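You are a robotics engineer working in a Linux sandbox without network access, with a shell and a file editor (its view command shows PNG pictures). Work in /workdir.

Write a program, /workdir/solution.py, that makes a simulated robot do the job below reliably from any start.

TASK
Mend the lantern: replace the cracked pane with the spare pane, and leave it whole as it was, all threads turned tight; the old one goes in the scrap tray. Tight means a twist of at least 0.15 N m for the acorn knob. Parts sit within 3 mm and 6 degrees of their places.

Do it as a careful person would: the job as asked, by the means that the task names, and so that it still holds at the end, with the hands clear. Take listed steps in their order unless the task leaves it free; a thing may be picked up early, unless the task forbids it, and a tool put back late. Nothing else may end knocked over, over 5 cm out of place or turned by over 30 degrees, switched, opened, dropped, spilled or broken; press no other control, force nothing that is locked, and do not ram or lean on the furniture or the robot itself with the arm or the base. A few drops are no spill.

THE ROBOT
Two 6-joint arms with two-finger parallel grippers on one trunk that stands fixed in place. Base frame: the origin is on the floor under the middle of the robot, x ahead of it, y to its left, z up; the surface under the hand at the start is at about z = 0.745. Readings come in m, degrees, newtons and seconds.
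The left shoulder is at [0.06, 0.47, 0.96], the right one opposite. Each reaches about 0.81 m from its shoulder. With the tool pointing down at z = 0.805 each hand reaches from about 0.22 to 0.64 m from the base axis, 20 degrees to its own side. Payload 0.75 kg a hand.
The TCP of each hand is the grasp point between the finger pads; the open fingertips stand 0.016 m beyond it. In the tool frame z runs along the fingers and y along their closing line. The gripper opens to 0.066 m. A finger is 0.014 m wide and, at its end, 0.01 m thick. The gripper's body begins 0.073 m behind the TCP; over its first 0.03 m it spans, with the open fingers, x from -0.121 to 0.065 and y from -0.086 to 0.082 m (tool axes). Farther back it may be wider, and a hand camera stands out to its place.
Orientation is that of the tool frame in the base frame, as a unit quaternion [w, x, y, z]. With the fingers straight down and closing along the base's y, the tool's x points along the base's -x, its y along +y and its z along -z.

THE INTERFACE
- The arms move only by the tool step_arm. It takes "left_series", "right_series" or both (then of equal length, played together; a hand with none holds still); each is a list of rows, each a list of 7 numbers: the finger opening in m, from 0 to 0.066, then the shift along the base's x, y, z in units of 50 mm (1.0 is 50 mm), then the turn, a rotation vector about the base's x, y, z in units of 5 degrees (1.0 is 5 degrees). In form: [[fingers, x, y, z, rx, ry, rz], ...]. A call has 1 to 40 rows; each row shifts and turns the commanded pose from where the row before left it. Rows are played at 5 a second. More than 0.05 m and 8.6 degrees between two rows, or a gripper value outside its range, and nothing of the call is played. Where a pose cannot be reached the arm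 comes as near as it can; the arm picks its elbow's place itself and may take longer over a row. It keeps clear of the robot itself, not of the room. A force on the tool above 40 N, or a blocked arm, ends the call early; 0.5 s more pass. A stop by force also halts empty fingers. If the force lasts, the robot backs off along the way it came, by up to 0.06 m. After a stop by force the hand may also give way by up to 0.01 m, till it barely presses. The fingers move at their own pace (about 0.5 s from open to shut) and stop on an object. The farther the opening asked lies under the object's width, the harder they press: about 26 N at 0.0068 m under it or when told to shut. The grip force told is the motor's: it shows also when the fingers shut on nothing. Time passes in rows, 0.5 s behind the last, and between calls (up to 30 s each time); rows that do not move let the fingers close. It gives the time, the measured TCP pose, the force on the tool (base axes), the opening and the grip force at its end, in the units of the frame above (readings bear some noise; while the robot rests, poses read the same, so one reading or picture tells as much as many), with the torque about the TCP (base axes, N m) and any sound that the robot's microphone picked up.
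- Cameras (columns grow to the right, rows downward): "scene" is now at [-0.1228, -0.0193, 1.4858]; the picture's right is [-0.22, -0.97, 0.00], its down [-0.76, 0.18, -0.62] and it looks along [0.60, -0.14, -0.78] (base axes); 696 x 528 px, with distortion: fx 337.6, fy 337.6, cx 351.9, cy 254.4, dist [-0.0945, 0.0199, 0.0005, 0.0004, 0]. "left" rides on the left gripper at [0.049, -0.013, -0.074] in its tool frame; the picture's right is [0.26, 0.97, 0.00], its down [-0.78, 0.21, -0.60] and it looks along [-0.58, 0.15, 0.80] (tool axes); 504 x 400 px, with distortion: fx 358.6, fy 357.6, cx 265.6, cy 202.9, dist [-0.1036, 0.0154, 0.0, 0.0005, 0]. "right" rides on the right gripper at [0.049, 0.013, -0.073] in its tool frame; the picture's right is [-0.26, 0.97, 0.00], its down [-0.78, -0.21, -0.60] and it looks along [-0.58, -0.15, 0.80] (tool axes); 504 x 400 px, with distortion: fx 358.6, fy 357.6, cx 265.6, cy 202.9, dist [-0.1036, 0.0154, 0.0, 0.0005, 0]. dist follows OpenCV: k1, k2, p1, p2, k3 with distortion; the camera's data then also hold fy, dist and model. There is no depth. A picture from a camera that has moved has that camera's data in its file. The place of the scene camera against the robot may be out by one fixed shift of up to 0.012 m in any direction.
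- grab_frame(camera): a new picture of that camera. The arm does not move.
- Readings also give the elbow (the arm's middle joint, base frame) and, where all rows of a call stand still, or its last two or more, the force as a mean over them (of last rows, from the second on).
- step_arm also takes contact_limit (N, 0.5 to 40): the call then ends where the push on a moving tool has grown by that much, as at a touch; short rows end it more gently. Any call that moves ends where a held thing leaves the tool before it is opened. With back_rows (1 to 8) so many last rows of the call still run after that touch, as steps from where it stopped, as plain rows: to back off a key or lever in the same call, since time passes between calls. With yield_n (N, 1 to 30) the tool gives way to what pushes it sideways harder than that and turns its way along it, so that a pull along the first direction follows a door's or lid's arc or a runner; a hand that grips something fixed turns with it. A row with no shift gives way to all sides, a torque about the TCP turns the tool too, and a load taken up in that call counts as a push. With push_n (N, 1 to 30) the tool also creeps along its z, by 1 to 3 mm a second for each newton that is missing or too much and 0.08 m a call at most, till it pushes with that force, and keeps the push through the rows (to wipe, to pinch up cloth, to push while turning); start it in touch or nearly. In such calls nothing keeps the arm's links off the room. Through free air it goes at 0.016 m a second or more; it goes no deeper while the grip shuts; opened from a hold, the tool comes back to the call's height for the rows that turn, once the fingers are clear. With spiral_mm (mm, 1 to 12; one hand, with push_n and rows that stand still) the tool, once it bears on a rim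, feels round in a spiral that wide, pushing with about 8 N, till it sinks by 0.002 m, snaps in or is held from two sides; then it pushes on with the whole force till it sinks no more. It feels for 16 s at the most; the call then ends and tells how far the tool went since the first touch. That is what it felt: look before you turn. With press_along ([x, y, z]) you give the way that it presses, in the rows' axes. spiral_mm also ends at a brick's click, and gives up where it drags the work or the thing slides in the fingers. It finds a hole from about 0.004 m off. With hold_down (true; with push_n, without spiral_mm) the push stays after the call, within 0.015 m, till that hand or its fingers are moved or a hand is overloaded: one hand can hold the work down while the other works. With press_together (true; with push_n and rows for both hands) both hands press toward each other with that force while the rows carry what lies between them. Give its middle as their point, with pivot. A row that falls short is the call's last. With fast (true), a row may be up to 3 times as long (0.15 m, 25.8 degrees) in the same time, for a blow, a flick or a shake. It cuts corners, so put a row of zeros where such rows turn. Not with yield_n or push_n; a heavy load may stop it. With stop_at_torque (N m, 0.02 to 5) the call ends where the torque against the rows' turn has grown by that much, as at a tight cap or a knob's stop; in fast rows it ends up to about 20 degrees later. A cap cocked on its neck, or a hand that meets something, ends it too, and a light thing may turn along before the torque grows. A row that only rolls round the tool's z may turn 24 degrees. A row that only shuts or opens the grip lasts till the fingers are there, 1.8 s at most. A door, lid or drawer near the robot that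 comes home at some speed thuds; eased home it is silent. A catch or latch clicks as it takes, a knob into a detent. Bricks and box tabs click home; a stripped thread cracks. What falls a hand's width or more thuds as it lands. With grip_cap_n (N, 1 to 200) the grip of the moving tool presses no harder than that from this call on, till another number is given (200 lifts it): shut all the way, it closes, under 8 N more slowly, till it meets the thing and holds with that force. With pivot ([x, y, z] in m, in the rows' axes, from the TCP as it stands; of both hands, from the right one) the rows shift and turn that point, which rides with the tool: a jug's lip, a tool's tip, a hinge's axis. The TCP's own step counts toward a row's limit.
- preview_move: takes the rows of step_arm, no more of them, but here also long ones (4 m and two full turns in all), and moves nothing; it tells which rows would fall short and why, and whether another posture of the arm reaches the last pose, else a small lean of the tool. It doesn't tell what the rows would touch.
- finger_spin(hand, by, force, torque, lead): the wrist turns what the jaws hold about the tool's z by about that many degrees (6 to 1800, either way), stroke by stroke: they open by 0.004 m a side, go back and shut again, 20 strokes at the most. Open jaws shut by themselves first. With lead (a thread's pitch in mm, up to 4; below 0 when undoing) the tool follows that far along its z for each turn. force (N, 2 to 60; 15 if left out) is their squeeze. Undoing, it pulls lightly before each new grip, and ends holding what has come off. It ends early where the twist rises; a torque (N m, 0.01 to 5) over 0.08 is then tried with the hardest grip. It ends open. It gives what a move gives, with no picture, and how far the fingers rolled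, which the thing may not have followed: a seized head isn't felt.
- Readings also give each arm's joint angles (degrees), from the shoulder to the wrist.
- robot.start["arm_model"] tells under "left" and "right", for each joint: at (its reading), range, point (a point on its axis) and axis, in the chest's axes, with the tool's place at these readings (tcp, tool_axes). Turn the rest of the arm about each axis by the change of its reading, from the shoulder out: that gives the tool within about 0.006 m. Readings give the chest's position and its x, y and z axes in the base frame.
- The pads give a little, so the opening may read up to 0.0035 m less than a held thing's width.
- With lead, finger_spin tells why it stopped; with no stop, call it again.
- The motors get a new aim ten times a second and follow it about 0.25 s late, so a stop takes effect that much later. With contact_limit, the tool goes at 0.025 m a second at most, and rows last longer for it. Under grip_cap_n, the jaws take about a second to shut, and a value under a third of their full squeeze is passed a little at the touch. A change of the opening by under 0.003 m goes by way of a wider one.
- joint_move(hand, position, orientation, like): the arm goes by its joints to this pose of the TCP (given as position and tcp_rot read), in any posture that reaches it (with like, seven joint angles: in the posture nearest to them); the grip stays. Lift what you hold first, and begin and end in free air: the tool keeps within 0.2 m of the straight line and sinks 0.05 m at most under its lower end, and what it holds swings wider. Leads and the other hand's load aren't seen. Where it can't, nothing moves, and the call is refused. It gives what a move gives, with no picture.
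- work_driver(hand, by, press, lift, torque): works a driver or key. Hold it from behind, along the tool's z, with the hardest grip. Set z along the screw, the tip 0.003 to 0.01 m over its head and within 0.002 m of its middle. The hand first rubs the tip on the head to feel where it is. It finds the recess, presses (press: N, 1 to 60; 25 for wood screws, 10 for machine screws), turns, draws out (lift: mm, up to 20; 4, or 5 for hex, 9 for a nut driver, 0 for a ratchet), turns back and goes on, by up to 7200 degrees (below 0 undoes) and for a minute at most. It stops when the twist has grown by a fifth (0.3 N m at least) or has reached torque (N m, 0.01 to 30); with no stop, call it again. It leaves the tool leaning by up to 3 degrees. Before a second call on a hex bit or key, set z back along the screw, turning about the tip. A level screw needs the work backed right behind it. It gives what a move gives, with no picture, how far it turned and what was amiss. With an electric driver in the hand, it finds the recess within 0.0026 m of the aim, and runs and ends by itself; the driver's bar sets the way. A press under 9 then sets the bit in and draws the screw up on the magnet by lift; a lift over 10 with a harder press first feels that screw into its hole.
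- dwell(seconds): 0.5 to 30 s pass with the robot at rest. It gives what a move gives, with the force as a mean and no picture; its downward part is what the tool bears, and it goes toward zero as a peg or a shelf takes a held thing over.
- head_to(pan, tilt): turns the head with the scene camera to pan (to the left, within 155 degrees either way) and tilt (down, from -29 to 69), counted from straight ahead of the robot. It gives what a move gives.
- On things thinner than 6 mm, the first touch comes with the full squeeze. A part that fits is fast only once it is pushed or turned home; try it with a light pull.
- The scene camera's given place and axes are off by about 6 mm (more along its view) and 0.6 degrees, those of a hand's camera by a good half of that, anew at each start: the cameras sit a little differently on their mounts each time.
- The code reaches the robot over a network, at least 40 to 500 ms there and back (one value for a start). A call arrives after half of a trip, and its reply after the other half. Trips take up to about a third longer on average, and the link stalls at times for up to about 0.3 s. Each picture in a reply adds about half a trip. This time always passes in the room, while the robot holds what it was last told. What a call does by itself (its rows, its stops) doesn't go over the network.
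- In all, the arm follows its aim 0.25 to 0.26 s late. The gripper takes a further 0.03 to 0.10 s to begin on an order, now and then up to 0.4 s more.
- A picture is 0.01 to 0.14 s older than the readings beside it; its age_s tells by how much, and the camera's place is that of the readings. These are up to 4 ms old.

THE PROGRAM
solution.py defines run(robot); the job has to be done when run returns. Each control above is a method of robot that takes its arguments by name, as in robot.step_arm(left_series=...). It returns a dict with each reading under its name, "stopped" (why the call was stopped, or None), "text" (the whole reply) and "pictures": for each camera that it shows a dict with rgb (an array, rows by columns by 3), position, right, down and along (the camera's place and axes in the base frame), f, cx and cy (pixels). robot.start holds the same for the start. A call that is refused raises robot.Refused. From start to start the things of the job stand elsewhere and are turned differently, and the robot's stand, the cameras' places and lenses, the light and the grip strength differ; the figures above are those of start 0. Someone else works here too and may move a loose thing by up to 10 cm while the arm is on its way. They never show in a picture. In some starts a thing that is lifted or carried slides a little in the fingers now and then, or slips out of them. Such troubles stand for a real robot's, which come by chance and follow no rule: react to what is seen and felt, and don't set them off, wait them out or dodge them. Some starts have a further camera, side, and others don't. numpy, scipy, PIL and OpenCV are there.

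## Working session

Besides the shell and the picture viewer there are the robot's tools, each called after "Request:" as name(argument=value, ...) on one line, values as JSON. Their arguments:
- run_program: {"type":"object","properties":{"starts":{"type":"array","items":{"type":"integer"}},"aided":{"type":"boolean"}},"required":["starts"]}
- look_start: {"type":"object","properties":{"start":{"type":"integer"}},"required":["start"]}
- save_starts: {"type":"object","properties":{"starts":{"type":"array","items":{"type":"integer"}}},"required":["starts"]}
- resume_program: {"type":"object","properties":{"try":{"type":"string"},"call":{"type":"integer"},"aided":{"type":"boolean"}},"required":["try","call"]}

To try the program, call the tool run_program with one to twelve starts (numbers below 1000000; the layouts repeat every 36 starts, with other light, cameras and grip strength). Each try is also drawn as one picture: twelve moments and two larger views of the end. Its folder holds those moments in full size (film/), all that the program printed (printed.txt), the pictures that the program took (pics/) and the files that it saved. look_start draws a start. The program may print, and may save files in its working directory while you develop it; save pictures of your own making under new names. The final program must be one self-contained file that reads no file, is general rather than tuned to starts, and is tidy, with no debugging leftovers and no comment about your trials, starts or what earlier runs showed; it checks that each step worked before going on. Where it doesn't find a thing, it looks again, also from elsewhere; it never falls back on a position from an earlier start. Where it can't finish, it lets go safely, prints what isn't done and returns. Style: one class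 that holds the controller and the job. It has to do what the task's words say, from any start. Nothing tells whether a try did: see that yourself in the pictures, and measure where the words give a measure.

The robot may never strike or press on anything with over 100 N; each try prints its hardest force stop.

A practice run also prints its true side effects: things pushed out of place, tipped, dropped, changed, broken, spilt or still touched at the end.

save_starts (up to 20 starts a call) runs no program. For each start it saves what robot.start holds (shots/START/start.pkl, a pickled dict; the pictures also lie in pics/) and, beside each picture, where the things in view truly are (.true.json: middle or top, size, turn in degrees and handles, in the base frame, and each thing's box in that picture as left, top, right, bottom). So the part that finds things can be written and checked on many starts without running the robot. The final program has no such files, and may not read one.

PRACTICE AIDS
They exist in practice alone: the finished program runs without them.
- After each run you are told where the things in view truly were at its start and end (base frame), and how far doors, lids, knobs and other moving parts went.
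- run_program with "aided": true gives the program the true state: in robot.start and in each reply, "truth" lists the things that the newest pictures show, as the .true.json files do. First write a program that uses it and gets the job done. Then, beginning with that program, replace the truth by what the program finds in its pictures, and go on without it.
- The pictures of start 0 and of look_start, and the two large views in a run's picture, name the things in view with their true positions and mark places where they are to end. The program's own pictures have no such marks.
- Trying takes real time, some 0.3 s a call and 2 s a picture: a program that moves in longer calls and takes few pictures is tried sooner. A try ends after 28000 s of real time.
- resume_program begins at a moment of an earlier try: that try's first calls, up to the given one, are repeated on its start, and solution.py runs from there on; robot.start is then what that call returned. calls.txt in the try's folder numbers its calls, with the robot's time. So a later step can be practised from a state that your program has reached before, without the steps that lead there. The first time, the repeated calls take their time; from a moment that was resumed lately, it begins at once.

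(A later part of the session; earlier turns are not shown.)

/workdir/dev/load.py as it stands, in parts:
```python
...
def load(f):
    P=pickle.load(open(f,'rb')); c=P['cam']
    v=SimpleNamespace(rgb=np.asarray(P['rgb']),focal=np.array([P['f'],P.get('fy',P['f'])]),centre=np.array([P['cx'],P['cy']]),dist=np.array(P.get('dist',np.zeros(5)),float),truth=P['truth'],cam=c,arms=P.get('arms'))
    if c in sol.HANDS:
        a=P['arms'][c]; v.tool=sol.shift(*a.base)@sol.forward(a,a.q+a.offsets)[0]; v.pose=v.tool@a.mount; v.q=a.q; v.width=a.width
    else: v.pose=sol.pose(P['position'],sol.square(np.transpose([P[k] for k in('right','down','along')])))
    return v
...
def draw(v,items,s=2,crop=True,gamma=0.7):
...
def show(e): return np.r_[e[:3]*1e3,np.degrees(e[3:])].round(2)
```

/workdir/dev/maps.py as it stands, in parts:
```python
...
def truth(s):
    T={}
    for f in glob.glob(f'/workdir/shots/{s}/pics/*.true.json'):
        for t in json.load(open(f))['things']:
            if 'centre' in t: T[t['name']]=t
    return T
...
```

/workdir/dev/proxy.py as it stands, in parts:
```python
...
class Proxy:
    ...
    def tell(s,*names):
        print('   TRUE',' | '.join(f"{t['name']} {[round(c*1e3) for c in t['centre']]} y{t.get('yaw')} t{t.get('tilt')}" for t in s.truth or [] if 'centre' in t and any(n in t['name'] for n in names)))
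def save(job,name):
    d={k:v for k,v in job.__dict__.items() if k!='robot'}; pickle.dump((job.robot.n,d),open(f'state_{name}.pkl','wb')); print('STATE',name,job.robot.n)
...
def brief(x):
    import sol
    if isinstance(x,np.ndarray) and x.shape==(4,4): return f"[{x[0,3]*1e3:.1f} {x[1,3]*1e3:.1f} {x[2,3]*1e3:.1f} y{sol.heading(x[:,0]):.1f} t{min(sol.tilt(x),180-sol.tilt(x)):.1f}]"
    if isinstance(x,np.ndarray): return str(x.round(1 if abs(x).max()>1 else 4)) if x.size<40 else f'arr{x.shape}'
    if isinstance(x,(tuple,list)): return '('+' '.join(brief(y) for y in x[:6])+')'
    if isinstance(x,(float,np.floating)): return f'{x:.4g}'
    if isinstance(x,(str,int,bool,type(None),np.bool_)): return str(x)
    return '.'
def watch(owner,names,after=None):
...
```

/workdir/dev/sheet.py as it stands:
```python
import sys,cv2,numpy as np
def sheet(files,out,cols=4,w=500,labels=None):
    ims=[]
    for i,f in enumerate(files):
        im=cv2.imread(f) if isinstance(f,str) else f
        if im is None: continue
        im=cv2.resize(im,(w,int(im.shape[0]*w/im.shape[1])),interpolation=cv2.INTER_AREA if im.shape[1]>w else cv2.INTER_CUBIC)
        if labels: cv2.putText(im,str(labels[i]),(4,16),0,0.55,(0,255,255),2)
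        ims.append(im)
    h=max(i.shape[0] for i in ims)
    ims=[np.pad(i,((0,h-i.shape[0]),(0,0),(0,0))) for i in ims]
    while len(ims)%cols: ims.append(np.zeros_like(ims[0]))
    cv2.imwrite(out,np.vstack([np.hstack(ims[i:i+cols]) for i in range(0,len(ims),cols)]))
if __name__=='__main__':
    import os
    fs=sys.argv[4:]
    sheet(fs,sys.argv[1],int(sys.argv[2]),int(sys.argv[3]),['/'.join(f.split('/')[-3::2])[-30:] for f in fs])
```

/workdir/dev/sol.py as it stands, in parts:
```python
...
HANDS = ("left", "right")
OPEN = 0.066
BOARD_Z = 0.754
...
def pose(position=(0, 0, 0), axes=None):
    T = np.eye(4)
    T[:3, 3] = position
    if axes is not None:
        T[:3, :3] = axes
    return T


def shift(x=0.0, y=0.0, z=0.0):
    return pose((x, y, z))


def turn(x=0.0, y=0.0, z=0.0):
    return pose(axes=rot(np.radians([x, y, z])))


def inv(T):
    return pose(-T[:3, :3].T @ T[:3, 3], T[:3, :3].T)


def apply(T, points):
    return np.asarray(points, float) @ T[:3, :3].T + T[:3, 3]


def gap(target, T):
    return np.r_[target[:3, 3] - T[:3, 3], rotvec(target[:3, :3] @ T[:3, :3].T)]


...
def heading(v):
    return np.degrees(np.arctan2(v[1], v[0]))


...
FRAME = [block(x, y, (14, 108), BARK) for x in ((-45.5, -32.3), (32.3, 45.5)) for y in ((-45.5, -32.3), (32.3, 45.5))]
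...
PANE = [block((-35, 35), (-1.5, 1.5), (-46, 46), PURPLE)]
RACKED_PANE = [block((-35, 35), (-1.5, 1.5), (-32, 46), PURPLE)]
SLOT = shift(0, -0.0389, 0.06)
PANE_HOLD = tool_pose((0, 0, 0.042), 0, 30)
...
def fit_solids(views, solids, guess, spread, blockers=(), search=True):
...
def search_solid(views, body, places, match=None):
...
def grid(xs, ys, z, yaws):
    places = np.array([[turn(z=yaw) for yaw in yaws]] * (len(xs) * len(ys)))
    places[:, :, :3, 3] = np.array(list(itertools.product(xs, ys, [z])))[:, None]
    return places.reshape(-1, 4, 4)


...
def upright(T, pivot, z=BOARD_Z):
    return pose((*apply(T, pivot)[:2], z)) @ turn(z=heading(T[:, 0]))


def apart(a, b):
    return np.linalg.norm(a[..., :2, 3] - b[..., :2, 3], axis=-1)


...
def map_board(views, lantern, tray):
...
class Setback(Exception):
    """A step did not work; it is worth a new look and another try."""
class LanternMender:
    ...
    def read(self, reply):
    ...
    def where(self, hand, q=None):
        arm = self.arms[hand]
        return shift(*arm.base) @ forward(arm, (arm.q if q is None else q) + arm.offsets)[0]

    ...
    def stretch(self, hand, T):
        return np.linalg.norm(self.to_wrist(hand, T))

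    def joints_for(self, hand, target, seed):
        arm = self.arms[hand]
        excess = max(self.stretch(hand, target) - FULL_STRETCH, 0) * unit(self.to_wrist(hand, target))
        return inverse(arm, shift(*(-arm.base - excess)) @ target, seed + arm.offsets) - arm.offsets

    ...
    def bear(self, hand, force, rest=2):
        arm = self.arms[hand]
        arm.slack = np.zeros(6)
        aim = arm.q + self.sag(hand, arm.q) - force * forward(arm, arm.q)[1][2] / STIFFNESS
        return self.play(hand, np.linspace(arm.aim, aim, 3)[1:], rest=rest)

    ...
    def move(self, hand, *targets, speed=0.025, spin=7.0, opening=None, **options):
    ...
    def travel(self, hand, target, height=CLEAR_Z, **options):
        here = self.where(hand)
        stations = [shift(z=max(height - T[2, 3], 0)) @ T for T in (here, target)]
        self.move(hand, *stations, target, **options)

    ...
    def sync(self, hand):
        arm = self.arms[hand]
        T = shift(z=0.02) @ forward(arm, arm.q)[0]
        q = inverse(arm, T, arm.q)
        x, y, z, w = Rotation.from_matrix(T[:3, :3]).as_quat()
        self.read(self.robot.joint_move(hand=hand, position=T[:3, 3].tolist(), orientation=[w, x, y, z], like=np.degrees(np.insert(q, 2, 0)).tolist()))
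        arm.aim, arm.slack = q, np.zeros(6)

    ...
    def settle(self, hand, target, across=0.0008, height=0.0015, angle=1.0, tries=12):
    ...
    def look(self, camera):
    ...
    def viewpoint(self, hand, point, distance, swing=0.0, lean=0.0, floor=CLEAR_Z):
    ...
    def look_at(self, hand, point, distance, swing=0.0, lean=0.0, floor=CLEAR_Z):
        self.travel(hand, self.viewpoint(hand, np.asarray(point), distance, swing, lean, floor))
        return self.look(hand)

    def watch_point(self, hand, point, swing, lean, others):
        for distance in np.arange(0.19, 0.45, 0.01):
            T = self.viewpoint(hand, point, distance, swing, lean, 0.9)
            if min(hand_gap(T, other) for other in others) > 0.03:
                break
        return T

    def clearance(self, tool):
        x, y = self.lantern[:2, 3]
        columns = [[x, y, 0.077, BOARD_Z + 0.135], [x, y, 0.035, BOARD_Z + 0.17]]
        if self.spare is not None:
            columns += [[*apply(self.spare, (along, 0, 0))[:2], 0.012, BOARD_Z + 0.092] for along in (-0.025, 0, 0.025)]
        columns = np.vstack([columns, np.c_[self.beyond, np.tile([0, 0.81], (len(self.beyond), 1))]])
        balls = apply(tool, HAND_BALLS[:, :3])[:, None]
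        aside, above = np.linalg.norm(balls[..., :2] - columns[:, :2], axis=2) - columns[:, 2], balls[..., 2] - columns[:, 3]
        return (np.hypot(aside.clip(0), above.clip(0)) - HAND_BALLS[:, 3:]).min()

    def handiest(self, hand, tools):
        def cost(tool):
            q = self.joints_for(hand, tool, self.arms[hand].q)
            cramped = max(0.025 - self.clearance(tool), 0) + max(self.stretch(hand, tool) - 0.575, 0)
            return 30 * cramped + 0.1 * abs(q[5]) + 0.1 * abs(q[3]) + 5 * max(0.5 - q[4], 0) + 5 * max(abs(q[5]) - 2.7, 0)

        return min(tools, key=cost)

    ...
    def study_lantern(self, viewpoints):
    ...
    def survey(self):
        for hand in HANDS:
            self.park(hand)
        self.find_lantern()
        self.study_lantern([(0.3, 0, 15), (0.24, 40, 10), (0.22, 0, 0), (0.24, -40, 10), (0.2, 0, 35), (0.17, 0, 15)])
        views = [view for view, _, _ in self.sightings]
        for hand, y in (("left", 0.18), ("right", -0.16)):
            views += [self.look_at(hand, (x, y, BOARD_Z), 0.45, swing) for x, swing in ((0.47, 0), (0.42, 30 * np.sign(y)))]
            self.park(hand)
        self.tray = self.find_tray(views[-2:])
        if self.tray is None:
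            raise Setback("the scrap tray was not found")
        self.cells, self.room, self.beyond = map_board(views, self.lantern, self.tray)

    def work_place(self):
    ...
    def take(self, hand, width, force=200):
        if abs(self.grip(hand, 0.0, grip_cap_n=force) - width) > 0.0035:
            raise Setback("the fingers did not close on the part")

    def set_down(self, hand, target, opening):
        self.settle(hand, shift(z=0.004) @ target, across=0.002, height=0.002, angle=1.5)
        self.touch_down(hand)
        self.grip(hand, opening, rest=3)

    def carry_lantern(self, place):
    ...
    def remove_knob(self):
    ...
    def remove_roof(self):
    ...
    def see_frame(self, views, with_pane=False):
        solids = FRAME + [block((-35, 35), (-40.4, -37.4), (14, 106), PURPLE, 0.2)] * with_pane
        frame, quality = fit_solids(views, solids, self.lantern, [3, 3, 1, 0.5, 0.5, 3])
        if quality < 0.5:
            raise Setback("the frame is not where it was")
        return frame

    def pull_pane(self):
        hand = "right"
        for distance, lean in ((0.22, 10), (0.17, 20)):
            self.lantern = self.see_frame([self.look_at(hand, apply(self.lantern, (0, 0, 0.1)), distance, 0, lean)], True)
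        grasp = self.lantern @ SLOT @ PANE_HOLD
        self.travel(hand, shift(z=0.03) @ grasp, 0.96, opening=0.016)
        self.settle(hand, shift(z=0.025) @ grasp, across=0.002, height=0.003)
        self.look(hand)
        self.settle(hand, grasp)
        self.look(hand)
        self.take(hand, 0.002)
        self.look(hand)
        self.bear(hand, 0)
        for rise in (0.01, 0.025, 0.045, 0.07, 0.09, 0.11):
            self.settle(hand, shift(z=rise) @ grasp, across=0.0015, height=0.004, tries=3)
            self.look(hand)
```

```bash
cd /workdir/dev; python3 - <<'E'
s=open('sol.py').read()
a=s.index("    def pull_pane(self):")
s=s[:a]+'''    def pull_pane(self):
        hand = "right"
        for distance, lean in ((0.22, 10), (0.17, 20)):
            self.lantern = self.see_frame([self.look_at(hand, apply(self.lantern, (0, 0, 0.1)), distance, 0, lean)], True)
        grasp = self.lantern @ SLOT @ PANE_HOLD
        self.travel(hand, shift(z=0.03) @ grasp, 0.96, opening=0.016)
        self.settle(hand, shift(z=0.025) @ grasp, across=0.002, height=0.003)
        self.settle(hand, grasp)
        self.take(hand, 0.002)
        self.bear(hand, 0)
        for rise in (0.01, 0.025, 0.045, 0.07, 0.09, 0.11):
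            self.settle(hand, shift(z=rise) @ grasp, across=0.0015, height=0.004, tries=3)

    def find_spare(self, views):
        places = grid(np.arange(0.3, 0.68, 0.008), np.arange(-0.4, 0.2, 0.008), BOARD_Z + 0.046, range(-105, -74, 15))
        guess, score = search_solid(views, RACKED_PANE[0], places[apart(places, self.lantern) > 0.09])
        spare, quality = fit_solids(views, RACKED_PANE, guess, [8, 8, 1, 2, 1, 6])
        return spare if score > 0.2 and quality > 0.4 else None

    def scrap_pane(self):
        hand = "right"
        tray = upright(self.tray, (0, 0, 0))
        panes = [tray @ turn(z=yaw) @ shift(0, 0.047 * np.sign(slope), 0.005) @ turn(x=slope) @ shift(z=0.046) for yaw in range(0, 360, 90) for slope in (-45, 45)]
        target = self.handiest(hand, [pane @ PANE_HOLD for pane in panes])
        self.travel(hand, shift(z=0.05) @ target, 1.0)
        self.look(hand)
        self.set_down(hand, target, 0.03)
        self.look(hand)
        self.move(hand, self.where(hand) @ shift(z=-0.04), speed=0.006)
        self.look(hand)
        self.travel(hand, self.viewpoint(hand, tray[:3, 3], 0.25), opening=OPEN)
        self.look(hand)

    def take_spare(self):
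        hand = "right"
        views = [self.look_at(hand, self.spare[:3, 3], 0.22, swing, 20) for swing in (-40, 0, 40)]
        self.spare, quality = fit_solids(views, RACKED_PANE, self.spare, [4, 4, 2, 2, 1, 3])
        grasp = self.spare @ PANE_HOLD
        self.travel(hand, shift(z=0.03) @ grasp, 0.96, opening=0.02)
        self.settle(hand, shift(z=0.025) @ grasp, across=0.002, height=0.003)
        self.look(hand)
        self.settle(hand, grasp)
        self.take(hand, 0.002)
        self.look(hand)
        self.hold = inv(self.spare) @ self.where(hand)
        self.bear(hand, 0)
        for rise in (0.01, 0.03):
            self.settle(hand, shift(z=rise) @ grasp, across=0.0015, height=0.004, tries=3)
        self.look(hand)
'''
s=s.replace('''        self.cells, self.room, self.beyond = map_board(views, self.lantern, self.tray)
''','''        self.spare = self.find_spare(views[-2:])
        if self.spare is None:
            raise Setback("the spare pane was not found")
        self.cells, self.room, self.beyond = map_board(views, self.lantern, self.tray)
''')
open('sol.py','w').write(s)
E
cat > t20.py <<'E'
from sol import *; from load import *; from maps import truth
import glob
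n,S=pickle.load(open('/workdir/runs/024_start25/state_watched.pkl','rb')); j=LanternMender.__new__(LanternMender); j.__dict__.update(S)
import inspect; print(inspect.getsource(truth))
E
python3 t20.py; cat t17.py
```

```text
def truth(s):
    T={}
    for f in glob.glob(f'/workdir/shots/{s}/pics/*.true.json'):
        for t in json.load(open(f))['things']:
            if 'centre' in t: T[t['name']]=t
    return T

from sol import *; from load import *; from maps import truth; from sheet import sheet
n,S=pickle.load(open('/workdir/runs/023_start25/state_survey.pkl','rb')); j=LanternMender.__new__(LanternMender); j.__dict__.update(S)
P=j.cells[:,:3,3]; ims=[]
def T_(t): return pose((*t['centre'][:2],BOARD_Z))@turn(z=t['yaw'])
for s in range(36):
    T=truth(s); B=T_(T['lantern project board']); tr=T_(T['scrap tray']); j.lantern=T_(T['lantern frame'])
    b=apply(inv(B),P); board=(abs(b[:,:2])<[.29,.16]).all(1); free=board&(abs(apply(inv(tr),P)[:,:2])>[.075,.0625]).any(1)&~((b[:,0]>0.07)&(b[:,1]>0.02))
    j.room=0.005*cv2.distanceTransform(free.reshape(-1,180).astype(np.uint8),cv2.DIST_L2,5).ravel(); j.beyond=P[~(abs(b[:,:2])<[.32,.19]).all(1),:2][::7]
    H=j.lantern; W=j.lantern=j.work_place(); j.knob,R=j.parking_spots(); G=j.knob_grasp()
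    print(s,'stay' if W is H else f'{apart(W,H):.2f}',W[:2,3].round(3),f"L{j.reach('left',W):.3f} R{j.reach('right',W):.3f} knob",j.knob[:2,3].round(2),f"{apart(j.knob,W):.2f} clr {j.clearance(G):.3f} sw {wrap(heading(G[:,0])-j.facing('left',G[:3,3])):.0f} roof",R[:2,3].round(2),f"{apart(R,W):.2f} L{j.reach('left',R):.2f}")
```

```bash
cd /workdir/dev; cat > t20.py <<'E'
from sol import *; from load import *; from maps import truth; from sheet import sheet
n,S=pickle.load(open('/workdir/runs/024_start25/state_pulled.pkl','rb')); j=LanternMender.__new__(LanternMender); j.__dict__.update(S)
P=j.cells[:,:3,3]; ims=[]
np.set_printoptions(precision=0,suppress=True)
def T_(t): return pose((*t['centre'][:2],BOARD_Z))@turn(z=t['yaw'])
print(np.degrees(j.arms['right'].limits))
for s in range(36):
    T=truth(s); B=T_(T['lantern project board']); tr=T_(T['scrap tray']); j.lantern=T_(T['lantern frame']); j.spare=shift(z=0.046)@T_(T['spare pane'])
    b=apply(inv(B),P); board=(abs(b[:,:2])<[.29,.16]).all(1); free=board&(abs(apply(inv(tr),P)[:,:2])>[.075,.0625]).any(1)&~((b[:,0]>0.07)&(b[:,1]>0.02))
    j.room=0.005*cv2.distanceTransform(free.reshape(-1,180).astype(np.uint8),cv2.DIST_L2,5).ravel(); j.beyond=P[~(abs(b[:,:2])<[.32,.19]).all(1),:2][::7]
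    H=j.lantern; W=j.lantern=j.work_place()
    opts=[(yaw,slope) for yaw in range(0,360,90) for slope in(-45,45)]
    tools=[tr@turn(z=yaw)@shift(0,0.047*np.sign(slope),0.005)@turn(x=slope)@shift(z=0.046)@PANE_HOLD for yaw,slope in opts]
    G=j.handiest('right',tools); k=[i for i,t in enumerate(tools) if t is G][0]; q=j.joints_for('right',G,j.arms['right'].q)
    S_=j.spare@PANE_HOLD; q2=j.joints_for('right',S_,j.arms['right'].q); sp=j.spare; j.spare=None
    print(s,f"tray {tr[0,3]:.2f} {tr[1,3]:.2f}",opts[k],f"tz {heading(G[:,2]):.0f}",end=' '); c2=j.clearance(S_); j.spare=sp
    print(f"clr {j.clearance(G):.3f} st {j.stretch('right',G):.3f}",np.degrees(q),f"| spare st {j.stretch('right',S_):.3f} {j.stretch('right',shift(z=.03)@S_):.3f} clr {c2:.3f}",np.degrees(q2[3:]))
E
python3 t20.py
```

```text
[[-175.  175.]
 [-104.   70.]
 [   2.  178.]
 [-175.  175.]
 [-105.  126.]
 [-175.  175.]]
0 tray 0.43 -0.17 (0, -45) tz 144 clr 0.047 st 0.559 [ 23.  58.  56.  41.  96. -66.] | spare st 0.572 0.576 clr 0.100 [ 28.  64. -75.]
1 tray 0.35 -0.13 (270, 45) tz -56 clr -0.003 st 0.522 [ 68.  50.  72. -43.  91.  71.] | spare st 0.459 0.463 clr 0.110 [ 35.  43. -82.]
2 tray 0.35 -0.20 (270, -45) tz 50 clr 0.051 st 0.227 [  36.   16.  147.  160.   35. -111.] | spare st 0.417 0.422 clr 0.117 [ 39.  41. -90.]
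3 tray 0.33 -0.17 (0, -45) tz 143 clr 0.048 st 0.461 [ 26.  41.  92.  44.  80. -76.] | spare st 0.481 0.485 clr 0.084 [ 34.  46. -81.]
4 tray 0.37 -0.23 (0, -45) tz 137 clr 0.047 st 0.459 [ 17.  41.  93.  42.  81. -78.] | spare st 0.474 0.479 clr 0.118 [ 34.  47. -84.]
5 tray 0.37 -0.17 (0, -45) tz 136 clr 0.047 st 0.473 [ 23.  43.  88.  46.  79. -73.] | spare st 0.496 0.500 clr 0.106 [ 32.  47. -76.]
6 tray 0.38 -0.17 (0, -45) tz 144 clr 0.047 st 0.509 [ 24.  48.  77.  42.  87. -72.] | spare st 0.524 0.528 clr 0.097 [ 31.  54. -79.]
7 tray 0.44 -0.18 (0, -45) tz 145 clr 0.048 st 0.561 [ 21.  59.  55.  40.  98. -68.] | spare st 0.570 0.574 clr 0.110 [ 29.  65. -78.]
8 tray 0.37 -0.27 (0, -45) tz 143 clr 0.048 st 0.466 [ 14.  42.  90.  36.  87. -83.] | spare st 0.471 0.475 clr 0.117 [ 35.  51. -93.]
9 tray 0.38 -0.22 (0, -45) tz 144 clr 0.048 st 0.494 [ 19.  46.  82.  39.  88. -77.] | spare st 0.504 0.508 clr 0.119 [ 33.  53. -86.]
10 tray 0.33 -0.15 (0, -45) tz 141 clr 0.049 st 0.465 [ 29.  42.  90.  47.  78. -73.] | spare st 0.491 0.495 clr 0.089 [ 32.  46. -75.]
11 tray 0.32 -0.24 (0, -45) tz 143 clr 0.048 st 0.425 [ 19.  36. 102.  40.  80. -84.] | spare st 0.437 0.442 clr 0.119 [ 37.  45. -91.]
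12 tray 0.32 -0.16 (0, -45) tz 138 clr 0.047 st 0.443 [ 28.  39.  97.  48.  75. -75.] | spare st 0.470 0.474 clr 0.059 [ 34.  42. -76.]
13 tray 0.38 -0.22 (0, -45) tz 139 clr 0.048 st 0.475 [ 18.  43.  87.  41.  84. -77.] | spare st 0.489 0.494 clr 0.117 [ 33.  50. -84.]
14 tray 0.37 -0.13 (0, -45) tz 61 clr 0.038 st 0.305 [ 39.  23. 130. 140.  28. -97.] | spare st 0.478 0.483 clr 0.120 [ 34.  50. -88.]
15 tray 0.32 -0.18 (270, 45) tz -52 clr 0.031 st 0.457 [ 69.  40.  93. -45.  82.  76.] | spare st 0.460 0.465 clr 0.099 [ 35.  43. -81.]
16 tray 0.38 -0.17 (0, -45) tz 141 clr 0.048 st 0.502 [ 24.  47.  79.  43.  85. -72.] | spare st 0.520 0.524 clr 0.100 [ 31.  52. -77.]
17 tray 0.39 -0.23 (0, -45) tz 145 clr 0.047 st 0.495 [ 17.  46.  81.  37.  90. -79.] | spare st 0.502 0.506 clr 0.120 [ 33.  55. -89.]
18 tray 0.36 -0.24 (0, -45) tz 142 clr 0.049 st 0.465 [ 17.  41.  91.  39.  84. -80.] | spare st 0.475 0.480 clr 0.117 [ 35.  50. -88.]
19 tray 0.35 -0.14 (180, -45) tz 131 clr 0.005 st 0.455 [ 27.  40.  94.  52.  72. -71.] | spare st 0.455 0.459 clr 0.109 [ 36.  44. -84.]
20 tray 0.35 -0.20 (0, -45) tz 141 clr 0.047 st 0.467 [ 22.  42.  90.  43.  82. -77.] | spare st 0.484 0.488 clr 0.114 [ 34.  48. -82.]
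21 tray 0.33 -0.18 (270, 45) tz -54 clr 0.031 st 0.461 [ 68.  41.  92. -44.  83.  77.] | spare st 0.459 0.463 clr 0.111 [ 35.  42. -80.]
22 tray 0.33 -0.17 (0, -45) tz 144 clr 0.048 st 0.466 [ 27.  42.  90.  44.  81. -76.] | spare st 0.485 0.490 clr 0.101 [ 33.  47. -81.]
23 tray 0.32 -0.16 (0, -45) tz 141 clr 0.048 st 0.445 [ 28.  39.  96.  47.  77. -76.] | spare st 0.469 0.474 clr 0.084 [ 34.  43. -79.]
24 tray 0.33 -0.18 (0, -45) tz 142 clr 0.048 st 0.456 [ 26.  40.  93.  45.  79. -77.] | spare st 0.476 0.480 clr 0.091 [ 34.  46. -81.]
25 tray 0.32 -0.28 (0, -45) tz 139 clr 0.048 st 0.406 [ 12.  34. 107.  38.  79. -87.] | spare st 0.415 0.420 clr 0.117 [ 39.  44. -96.]
26 tray 0.41 -0.18 (0, -45) tz 139 clr 0.048 st 0.516 [ 21.  49.  74.  43.  87. -70.] | spare st 0.533 0.537 clr 0.109 [ 30.  55. -76.]
27 tray 0.38 -0.20 (0, -45) tz 141 clr 0.048 st 0.487 [ 21.  45.  84.  42.  85. -75.] | spare st 0.502 0.507 clr 0.117 [ 33.  51. -82.]
28 tray 0.34 -0.15 (0, -45) tz 55 clr 0.043 st 0.261 [  42.   19.  140.  159.   31. -109.] | spare st 0.457 0.462 clr 0.110 [ 36.  45. -85.]
29 tray 0.35 -0.22 (90, -45) tz 55 clr 0.040 st 0.224 [  27.   16.  147.  142.   37. -106.] | spare st 0.428 0.433 clr 0.117 [ 38.  45. -94.]
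30 tray 0.44 -0.07 (270, -45) tz 86 clr 0.058 st 0.436 [ 31.  38.  99.  81.  40. -58.] | spare st 0.563 0.567 clr 0.119 [ 28.  61. -74.]
31 tray 0.37 -0.20 (270, 45) tz -56 clr 0.031 st 0.474 [ 63.  43.  88. -46.  82.  73.] | spare st 0.485 0.490 clr 0.117 [ 33.  46. -79.]
32 tray 0.36 -0.20 (0, -45) tz 141 clr 0.047 st 0.468 [ 22.  42.  90.  43.  82. -77.] | spare st 0.485 0.489 clr 0.116 [ 34.  48. -83.]
33 tray 0.36 -0.11 (90, 45) tz 19 clr -0.000 st 0.340 [  66.   27.  122. -106.   36.   77.] | spare st 0.473 0.478 clr 0.119 [ 35.  47. -85.]
34 tray 0.37 -0.20 (0, -45) tz 138 clr 0.047 st 0.473 [ 20.  43.  88.  43.  82. -76.] | spare st 0.491 0.495 clr 0.121 [ 33.  48. -81.]
35 tray 0.35 -0.20 (180, -45) tz 59 clr 0.045 st 0.246 [  29.   18.  143.  137.   36. -102.] | spare st 0.447 0.452 clr 0.119 [ 37.  47. -92.]
```

```bash
cd /workdir/dev; python3 - <<'E'
s=open('sol.py').read()
s=s.replace("+ 5 * max(0.5 - q[4], 0) + 5 * max(abs(q[5]) - 2.7, 0)","+ 5 * max(0.5 - q[4], 0) + 5 * max(abs(q[5]) - 2.7, 0) + max(abs(q[3]) - 1.6, 0)")
s=s.replace("""        columns = [[x, y, 0.077, BOARD_Z + 0.135], [x, y, 0.035, BOARD_Z + 0.17]]
""","""        columns = [[x, y, 0.077, BOARD_Z + 0.135], [x, y, 0.035, BOARD_Z + 0.17]] if self.roof is None else [[x, y, 0.065, BOARD_Z + 0.11], [x, y, 0.01, BOARD_Z + 0.17]]
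""")
s=s.replace("""        panes = [tray @ turn(z=yaw) @ shift(0, 0.047 * np.sign(slope), 0.005) @ turn(x=slope) @ shift(z=0.046) for yaw in range(0, 360, 90) for slope in (-45, 45)]
        target = self.handiest(hand, [pane @ PANE_HOLD for pane in panes])
""","""        yaws = (0, 180, 70, 90, 110, 250, 270, 290)
        target = self.handiest(hand, [tray @ turn(z=yaw) @ shift(0, 0.046 * side, 0.005) @ turn(x=45 * side) @ shift(z=0.046) @ PANE_HOLD for yaw in yaws for side in (-1, 1)])
""")
open('sol.py','w').write(s)
s=open('t20.py').read()
s=s.replace("for yaw in range(0,360,90) for","for yaw in (0, 180, 70, 90, 110, 250, 270, 290) for")
s=s.replace("""print(f"clr {j.clearance(G):.3f} st {j.stretch('right',G):.3f}",np.degrees(q),f"| spare st {j.stretch('right',S_):.3f} {j.stretch('right',shift(z=.03)@S_):.3f} clr {c2:.3f}",np.degrees(q2[3:]))""","""print(f"clr {j.clearance(G):.3f} st {j.stretch('right',G):.3f}",np.degrees(q))""")
open('t20.py','w').write(s)
E
python3 t20.py | awk 'NR>6' | sort -k9 -n | awk '{print}' | cut -c1-110 | head -14
cd /workdir; cat > solution.py <<'E'
import sys; sys.path.insert(0,'/workdir/dev')
import sol
from sol import *
from proxy import *
watch(sol,'search_solid fit_solids')
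watch(LanternMender,'calibrate work_place parking_spots see_roof find_tray handiest')
op=LanternMender.play
def play(s,h,*a,**k):
    r=op(s,h,*a,**k); A=s.arms[h]; pickle.dump((s.robot.n,h,A.aim,A.q,A.slack,s.where(h)),s.robot.aims); s.robot.aims.flush(); return r
LanternMender.play=play
def run(robot):
    r=Proxy(robot); r.aims=open('aims.pkl','wb'); j=LanternMender(r); r.job=j
    for h in HANDS: j.sync(h)
    def st(n): r.tell('frame','knob','roof','cracked','spare'); print('  L',brief(j.lantern)); save(j,n)
    j.survey(); st('survey'); j.home=j.lantern
    j.carry_lantern(j.work_place()); st('carried')
    j.study_lantern([(0.24,30,10),(0.2,-20,20),(0.17,0,15)]); st('studied')
    j.remove_knob(); st('knob')
    j.remove_roof(); st('roof')
    j.pull_pane(); st('pulled')
    j.scrap_pane(); st('scrapped')
    j.take_spare(); st('spare')
    S=j.lantern@SLOT; j.travel('right',shift(z=0.115)@S@j.hold,1.03); j.settle('right',shift(z=0.106)@S@j.hold)
    for sw in(-50,25):
        T=j.watch_point('left',apply(S,(0,0,0.035)),sw,30,[shift(z=0.1)@S@PANE_HOLD]); j.travel('left',T,0.9); j.look('left')
    j.look('right'); st('watched')
E
```

```text
0 tray 0.43 -0.17 (0, -45) tz 144 clr 0.047 st 0.559 [ 23.  58.  56.  41.  96. -66.]
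1 tray 0.35 -0.13 (290, 45) tz -36 clr 0.027 st 0.470 [ 71.  42.  89. -53.  75.  68.]
10 tray 0.33 -0.15 (270, 45) tz -51 clr 0.032 st 0.492 [ 70.  45.  82. -44.  86.  72.]
11 tray 0.32 -0.24 (250, 45) tz -69 clr 0.041 st 0.447 [ 63.  39.  96. -38.  85.  83.]
12 tray 0.32 -0.16 (0, -45) tz 138 clr 0.047 st 0.443 [ 28.  39.  97.  48.  75. -75.]
13 tray 0.38 -0.22 (250, 45) tz -73 clr 0.032 st 0.500 [ 57.  47.  80. -39.  91.  77.]
14 tray 0.37 -0.13 (110, -45) tz 171 clr -0.004 st 0.582 [ 34.  65.  43.  34. 110. -74.]
15 tray 0.32 -0.18 (250, 45) tz -72 clr 0.041 st 0.501 [ 65.  47.  79. -35.  94.  81.]
16 tray 0.38 -0.17 (0, -45) tz 141 clr 0.048 st 0.502 [ 24.  47.  79.  43.  85. -72.]
17 tray 0.39 -0.23 (0, -45) tz 145 clr 0.047 st 0.495 [ 17.  46.  81.  37.  90. -79.]
18 tray 0.36 -0.24 (250, 45) tz -70 clr 0.034 st 0.472 [ 57.  42.  89. -41.  86.  78.]
19 tray 0.35 -0.14 (110, 45) tz -41 clr 0.033 st 0.476 [ 70.  43.  87. -50.  78.  69.]
2 tray 0.35 -0.20 (290, 45) tz -32 clr 0.028 st 0.394 [ 68.  32. 110. -60.  65.  74.]
20 tray 0.35 -0.20 (250, 45) tz -71 clr 0.031 st 0.504 [ 61.  47.  78. -38.  93.  78.]
```

Request:
run_program(starts=[25], aided=true)

```text
start 25: the program ran to its end; ended at 459 s after 246 calls; force stops 0; side effects: pane purple is still touched; picture: runs/026_start25/film.png
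truly, at the start (base frame, m): lantern frame middle [0.358, -0.122, 0.838], turned -94.0 degrees; spare pane middle [0.448, -0.224, 0.8], turned -92.0 degrees; green pane middle [0.397, -0.124, 0.814], turned 86.0 degrees; blue pane middle [0.361, -0.083, 0.814], turned 176.0 degrees; toadstool roof middle [0.358, -0.122, 0.887], turned -94.0 degrees; acorn knob middle [0.358, -0.122, 0.928], turned -94.0 degrees; cracked pane middle [0.319, -0.119, 0.814], turned -94.0 degrees; scrap tray top [0.324, -0.285, 0.758], turned -92.0 degrees; lantern project board middle [0.415, -0.108, 0.756], turned -92.0 degrees; scrap tray middle [0.324, -0.285, 0.763], turned -92.0 degrees; purple t-shirt middle [0.431, -0.588, 0.783]; laundry tray middle [0.427, -0.58, 0.772], turned -90.0 degrees; folded green t-shirt middle [0.407, 0.355, 0.776], turned -89.0 degrees
truly, at the end (base frame, m): lantern frame middle [0.338, -0.014, 0.838], turned -118.0 degrees; spare pane middle [0.304, 0.002, 0.92], turned -117.0 degrees; yellow pane middle [0.319, -0.048, 0.814], turned -28.0 degrees; green pane middle [0.372, -0.032, 0.814], turned 62.0 degrees; blue pane middle [0.357, 0.021, 0.814], turned 152.0 degrees; candle sleeve middle [0.338, -0.014, 0.798], turned -118.0 degrees; toadstool roof middle [0.463, 0.11, 0.779], turned -129.0 degrees; acorn knob middle [0.296, 0.151, 0.77], turned 134.0 degrees; cracked pane middle [0.308, -0.302, 0.759], turned 165.0 degrees; scrap tray top [0.323, -0.285, 0.758], turned -92.0 degrees; lantern project board middle [0.415, -0.108, 0.756], turned -92.0 degrees; scrap tray middle [0.323, -0.285, 0.763], turned -92.0 degrees; folded green t-shirt middle [0.407, 0.355, 0.776], turned -89.0 degrees; folded green t-shirt middle [0.417,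 0.359, 0.755], turned -91.0 degrees
```

```bash
cd /workdir; dev/tr | sed -n '/STATE pulled/,$p'; cd runs/026*; ls c2*.png | tr '\n' ' '; python3 ../../dev/sheet.py ../../dev/a.png 4 480 $(ls $PWD/c2*right.png | tail -12)
```

```text
STATE pulled 201
  > handiest = [325.4 -269.1 821.2 y-179.9 t52.2]
   TRUE lantern frame [338, -14, 838] y-118.0 t0 | spare pane [448, -224, 800] y-92.0 t3 | toadstool roof [463, 110, 779] y-129.0 t0 | acorn knob [296, 151, 770] y134.0 t0 | cracked pane [30
  L [332.4 -15.0 753.3 y-117.6 t0.4]
STATE scrapped 217
  > fit_solids = ([442.9 -223.4 798.1 y-92.8 t3.8] 0.7393)
#230 435.0 R 2 grip_cap_n=200 p=449.5 -224.5 838.6 F=-1 -0 2 Tz=0.1 w=1.9 gf=33 
   TRUE lantern frame [338, -14, 838] y-118.0 t0 | spare pane [448, -224, 831] y-92.0 t4 | toadstool roof [463, 110, 779] y-129.0 t0 | acorn knob [296, 151, 770] y134.0 t0
  L [332.4 -15.0 753.3 y-117.6 t0.4]
STATE spare 239
   TRUE lantern frame [338, -14, 838] y-118.0 t0 | spare pane [304, 2, 920] y-117.0 t0 | toadstool roof [463, 110, 779] y-129.0 t0 | acorn knob [296, 151, 770] y134.0 t0
  L [332.4 -15.0 753.3 y-117.6 t0.4]
STATE watched 246
c203_right.png c213_right.png c215_right.png c217_right.png c219_right.png c221_right.png c223_right.png c226_right.png c231_right.png c239_right.png c243_left.png c245_left.png c246_right.png 
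```

View /workdir/dev/a.png

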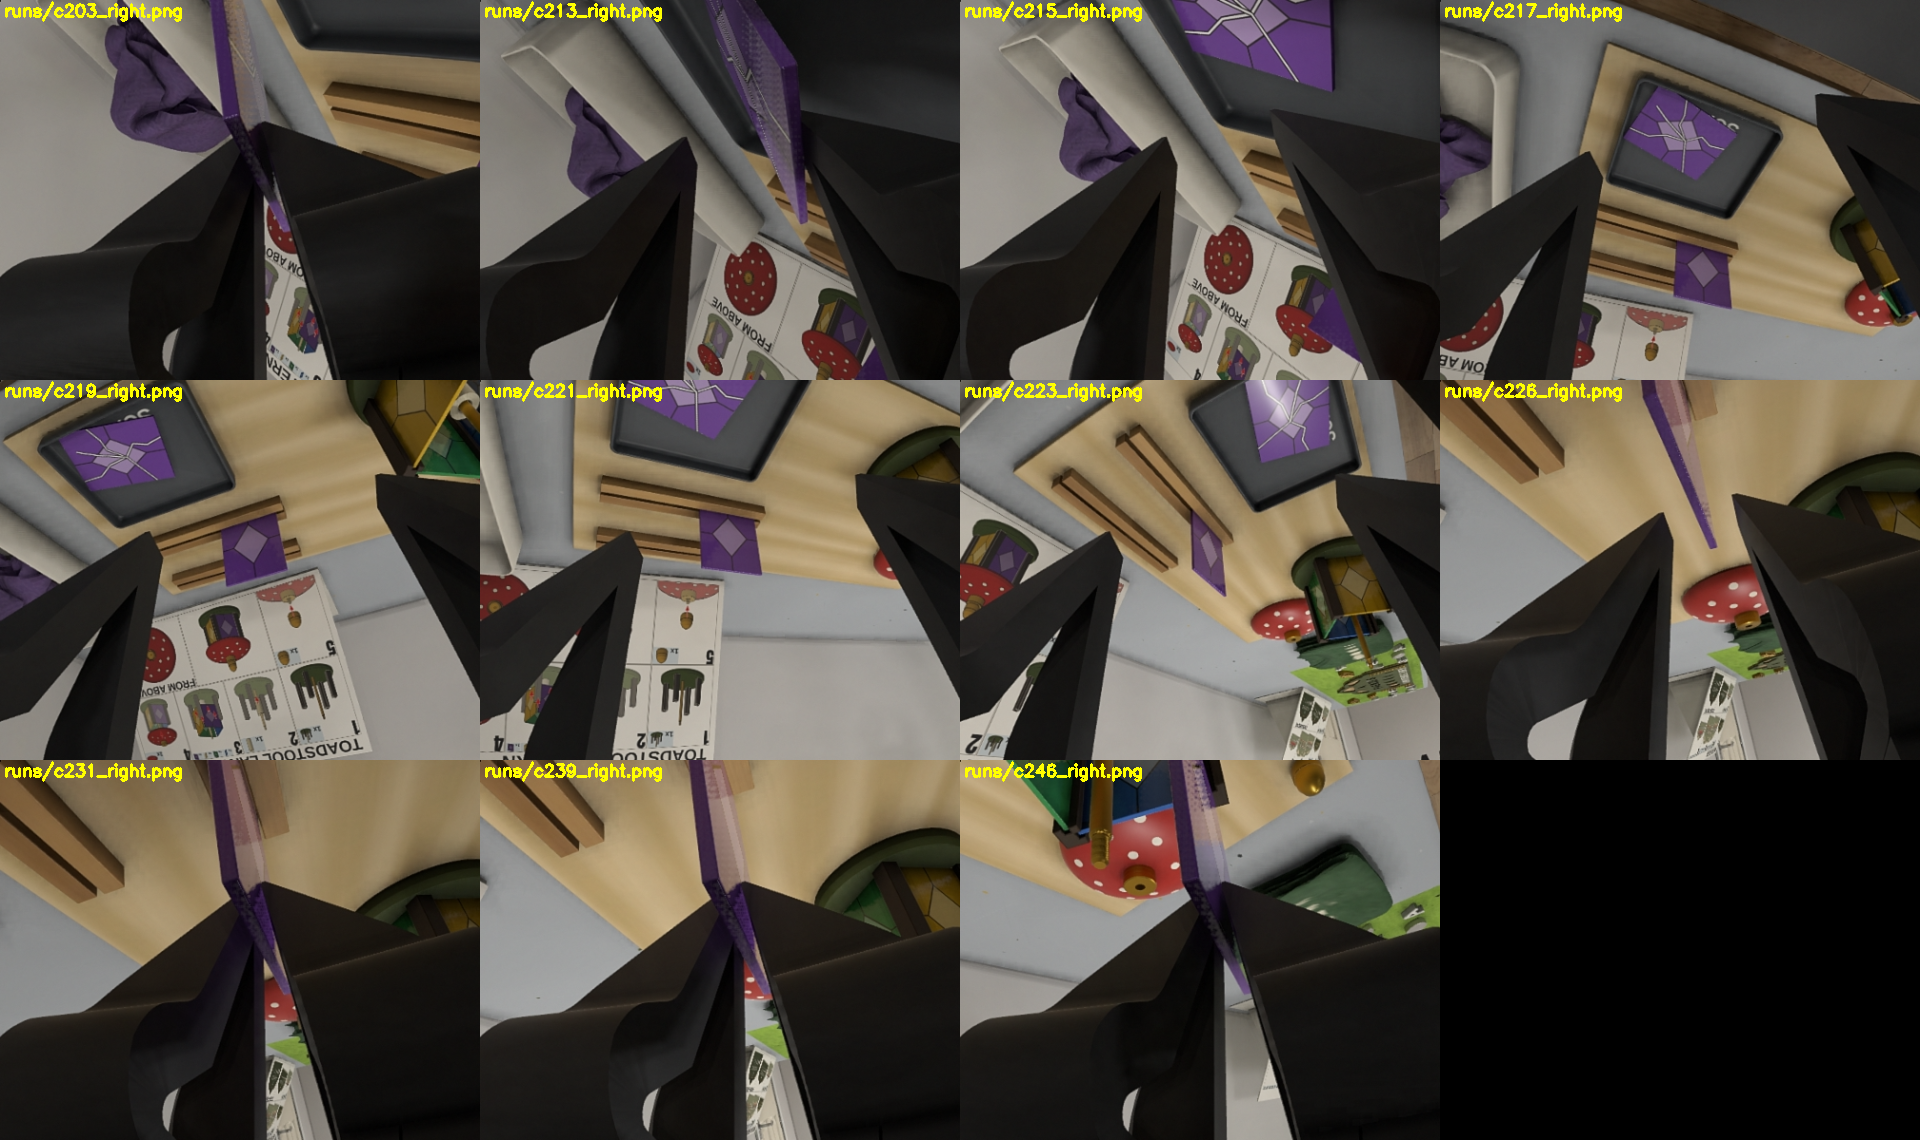

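```bash
cd /workdir/dev; cat > t21.py <<'E'
from sol import *; from load import *; from sheet import sheet; import glob
d='/workdir/runs/026_start25/'
n,S=pickle.load(open(d+'state_watched.pkl','rb')); j=LanternMender.__new__(LanternMender); j.__dict__.update(S)
V=[load(f) for f in sorted(glob.glob(d+'c*left.pkl'))[-2:]]; L=j.lantern; P0=j.where('right')@inv(j.hold); ims=[]
print('guess',show(gap(inv(L@SLOT)@P0@shift(z=-0.046),shift(z=0.048))))
for v in V:
    F,q=fit_solids([v],FRAME,L,[3,3,2,1,1,2],[(PANE,P0)]); v.pose=L@inv(F)@v.pose
    print(show(gap(inv(L)@F,np.eye(4))),round(q,2))
P,q2=fit_solids(V,PANE,P0,[2,2,2,2,2,1.5],[(FRAME,L)]); print(show(gap(inv(L@SLOT)@P@shift(z=-0.046),shift(z=0.048))),round(q2,2))
sheet([draw(v,[(FRAME,L),(PANE,P)],4) for v in V],'a.png',2,900)
E
python3 t21.py
```

```text
guess [ 0.78  0.17  9.42  0.05  0.09 -0.25]
[-4.62 -3.48 -0.56 -0.2   0.37 -0.95] 0.67
[-2.83 -4.39  0.2  -0.59  0.49 -1.01] 0.7
[ 2.23  2.43 12.    0.15  0.06  1.55] 0.82
```

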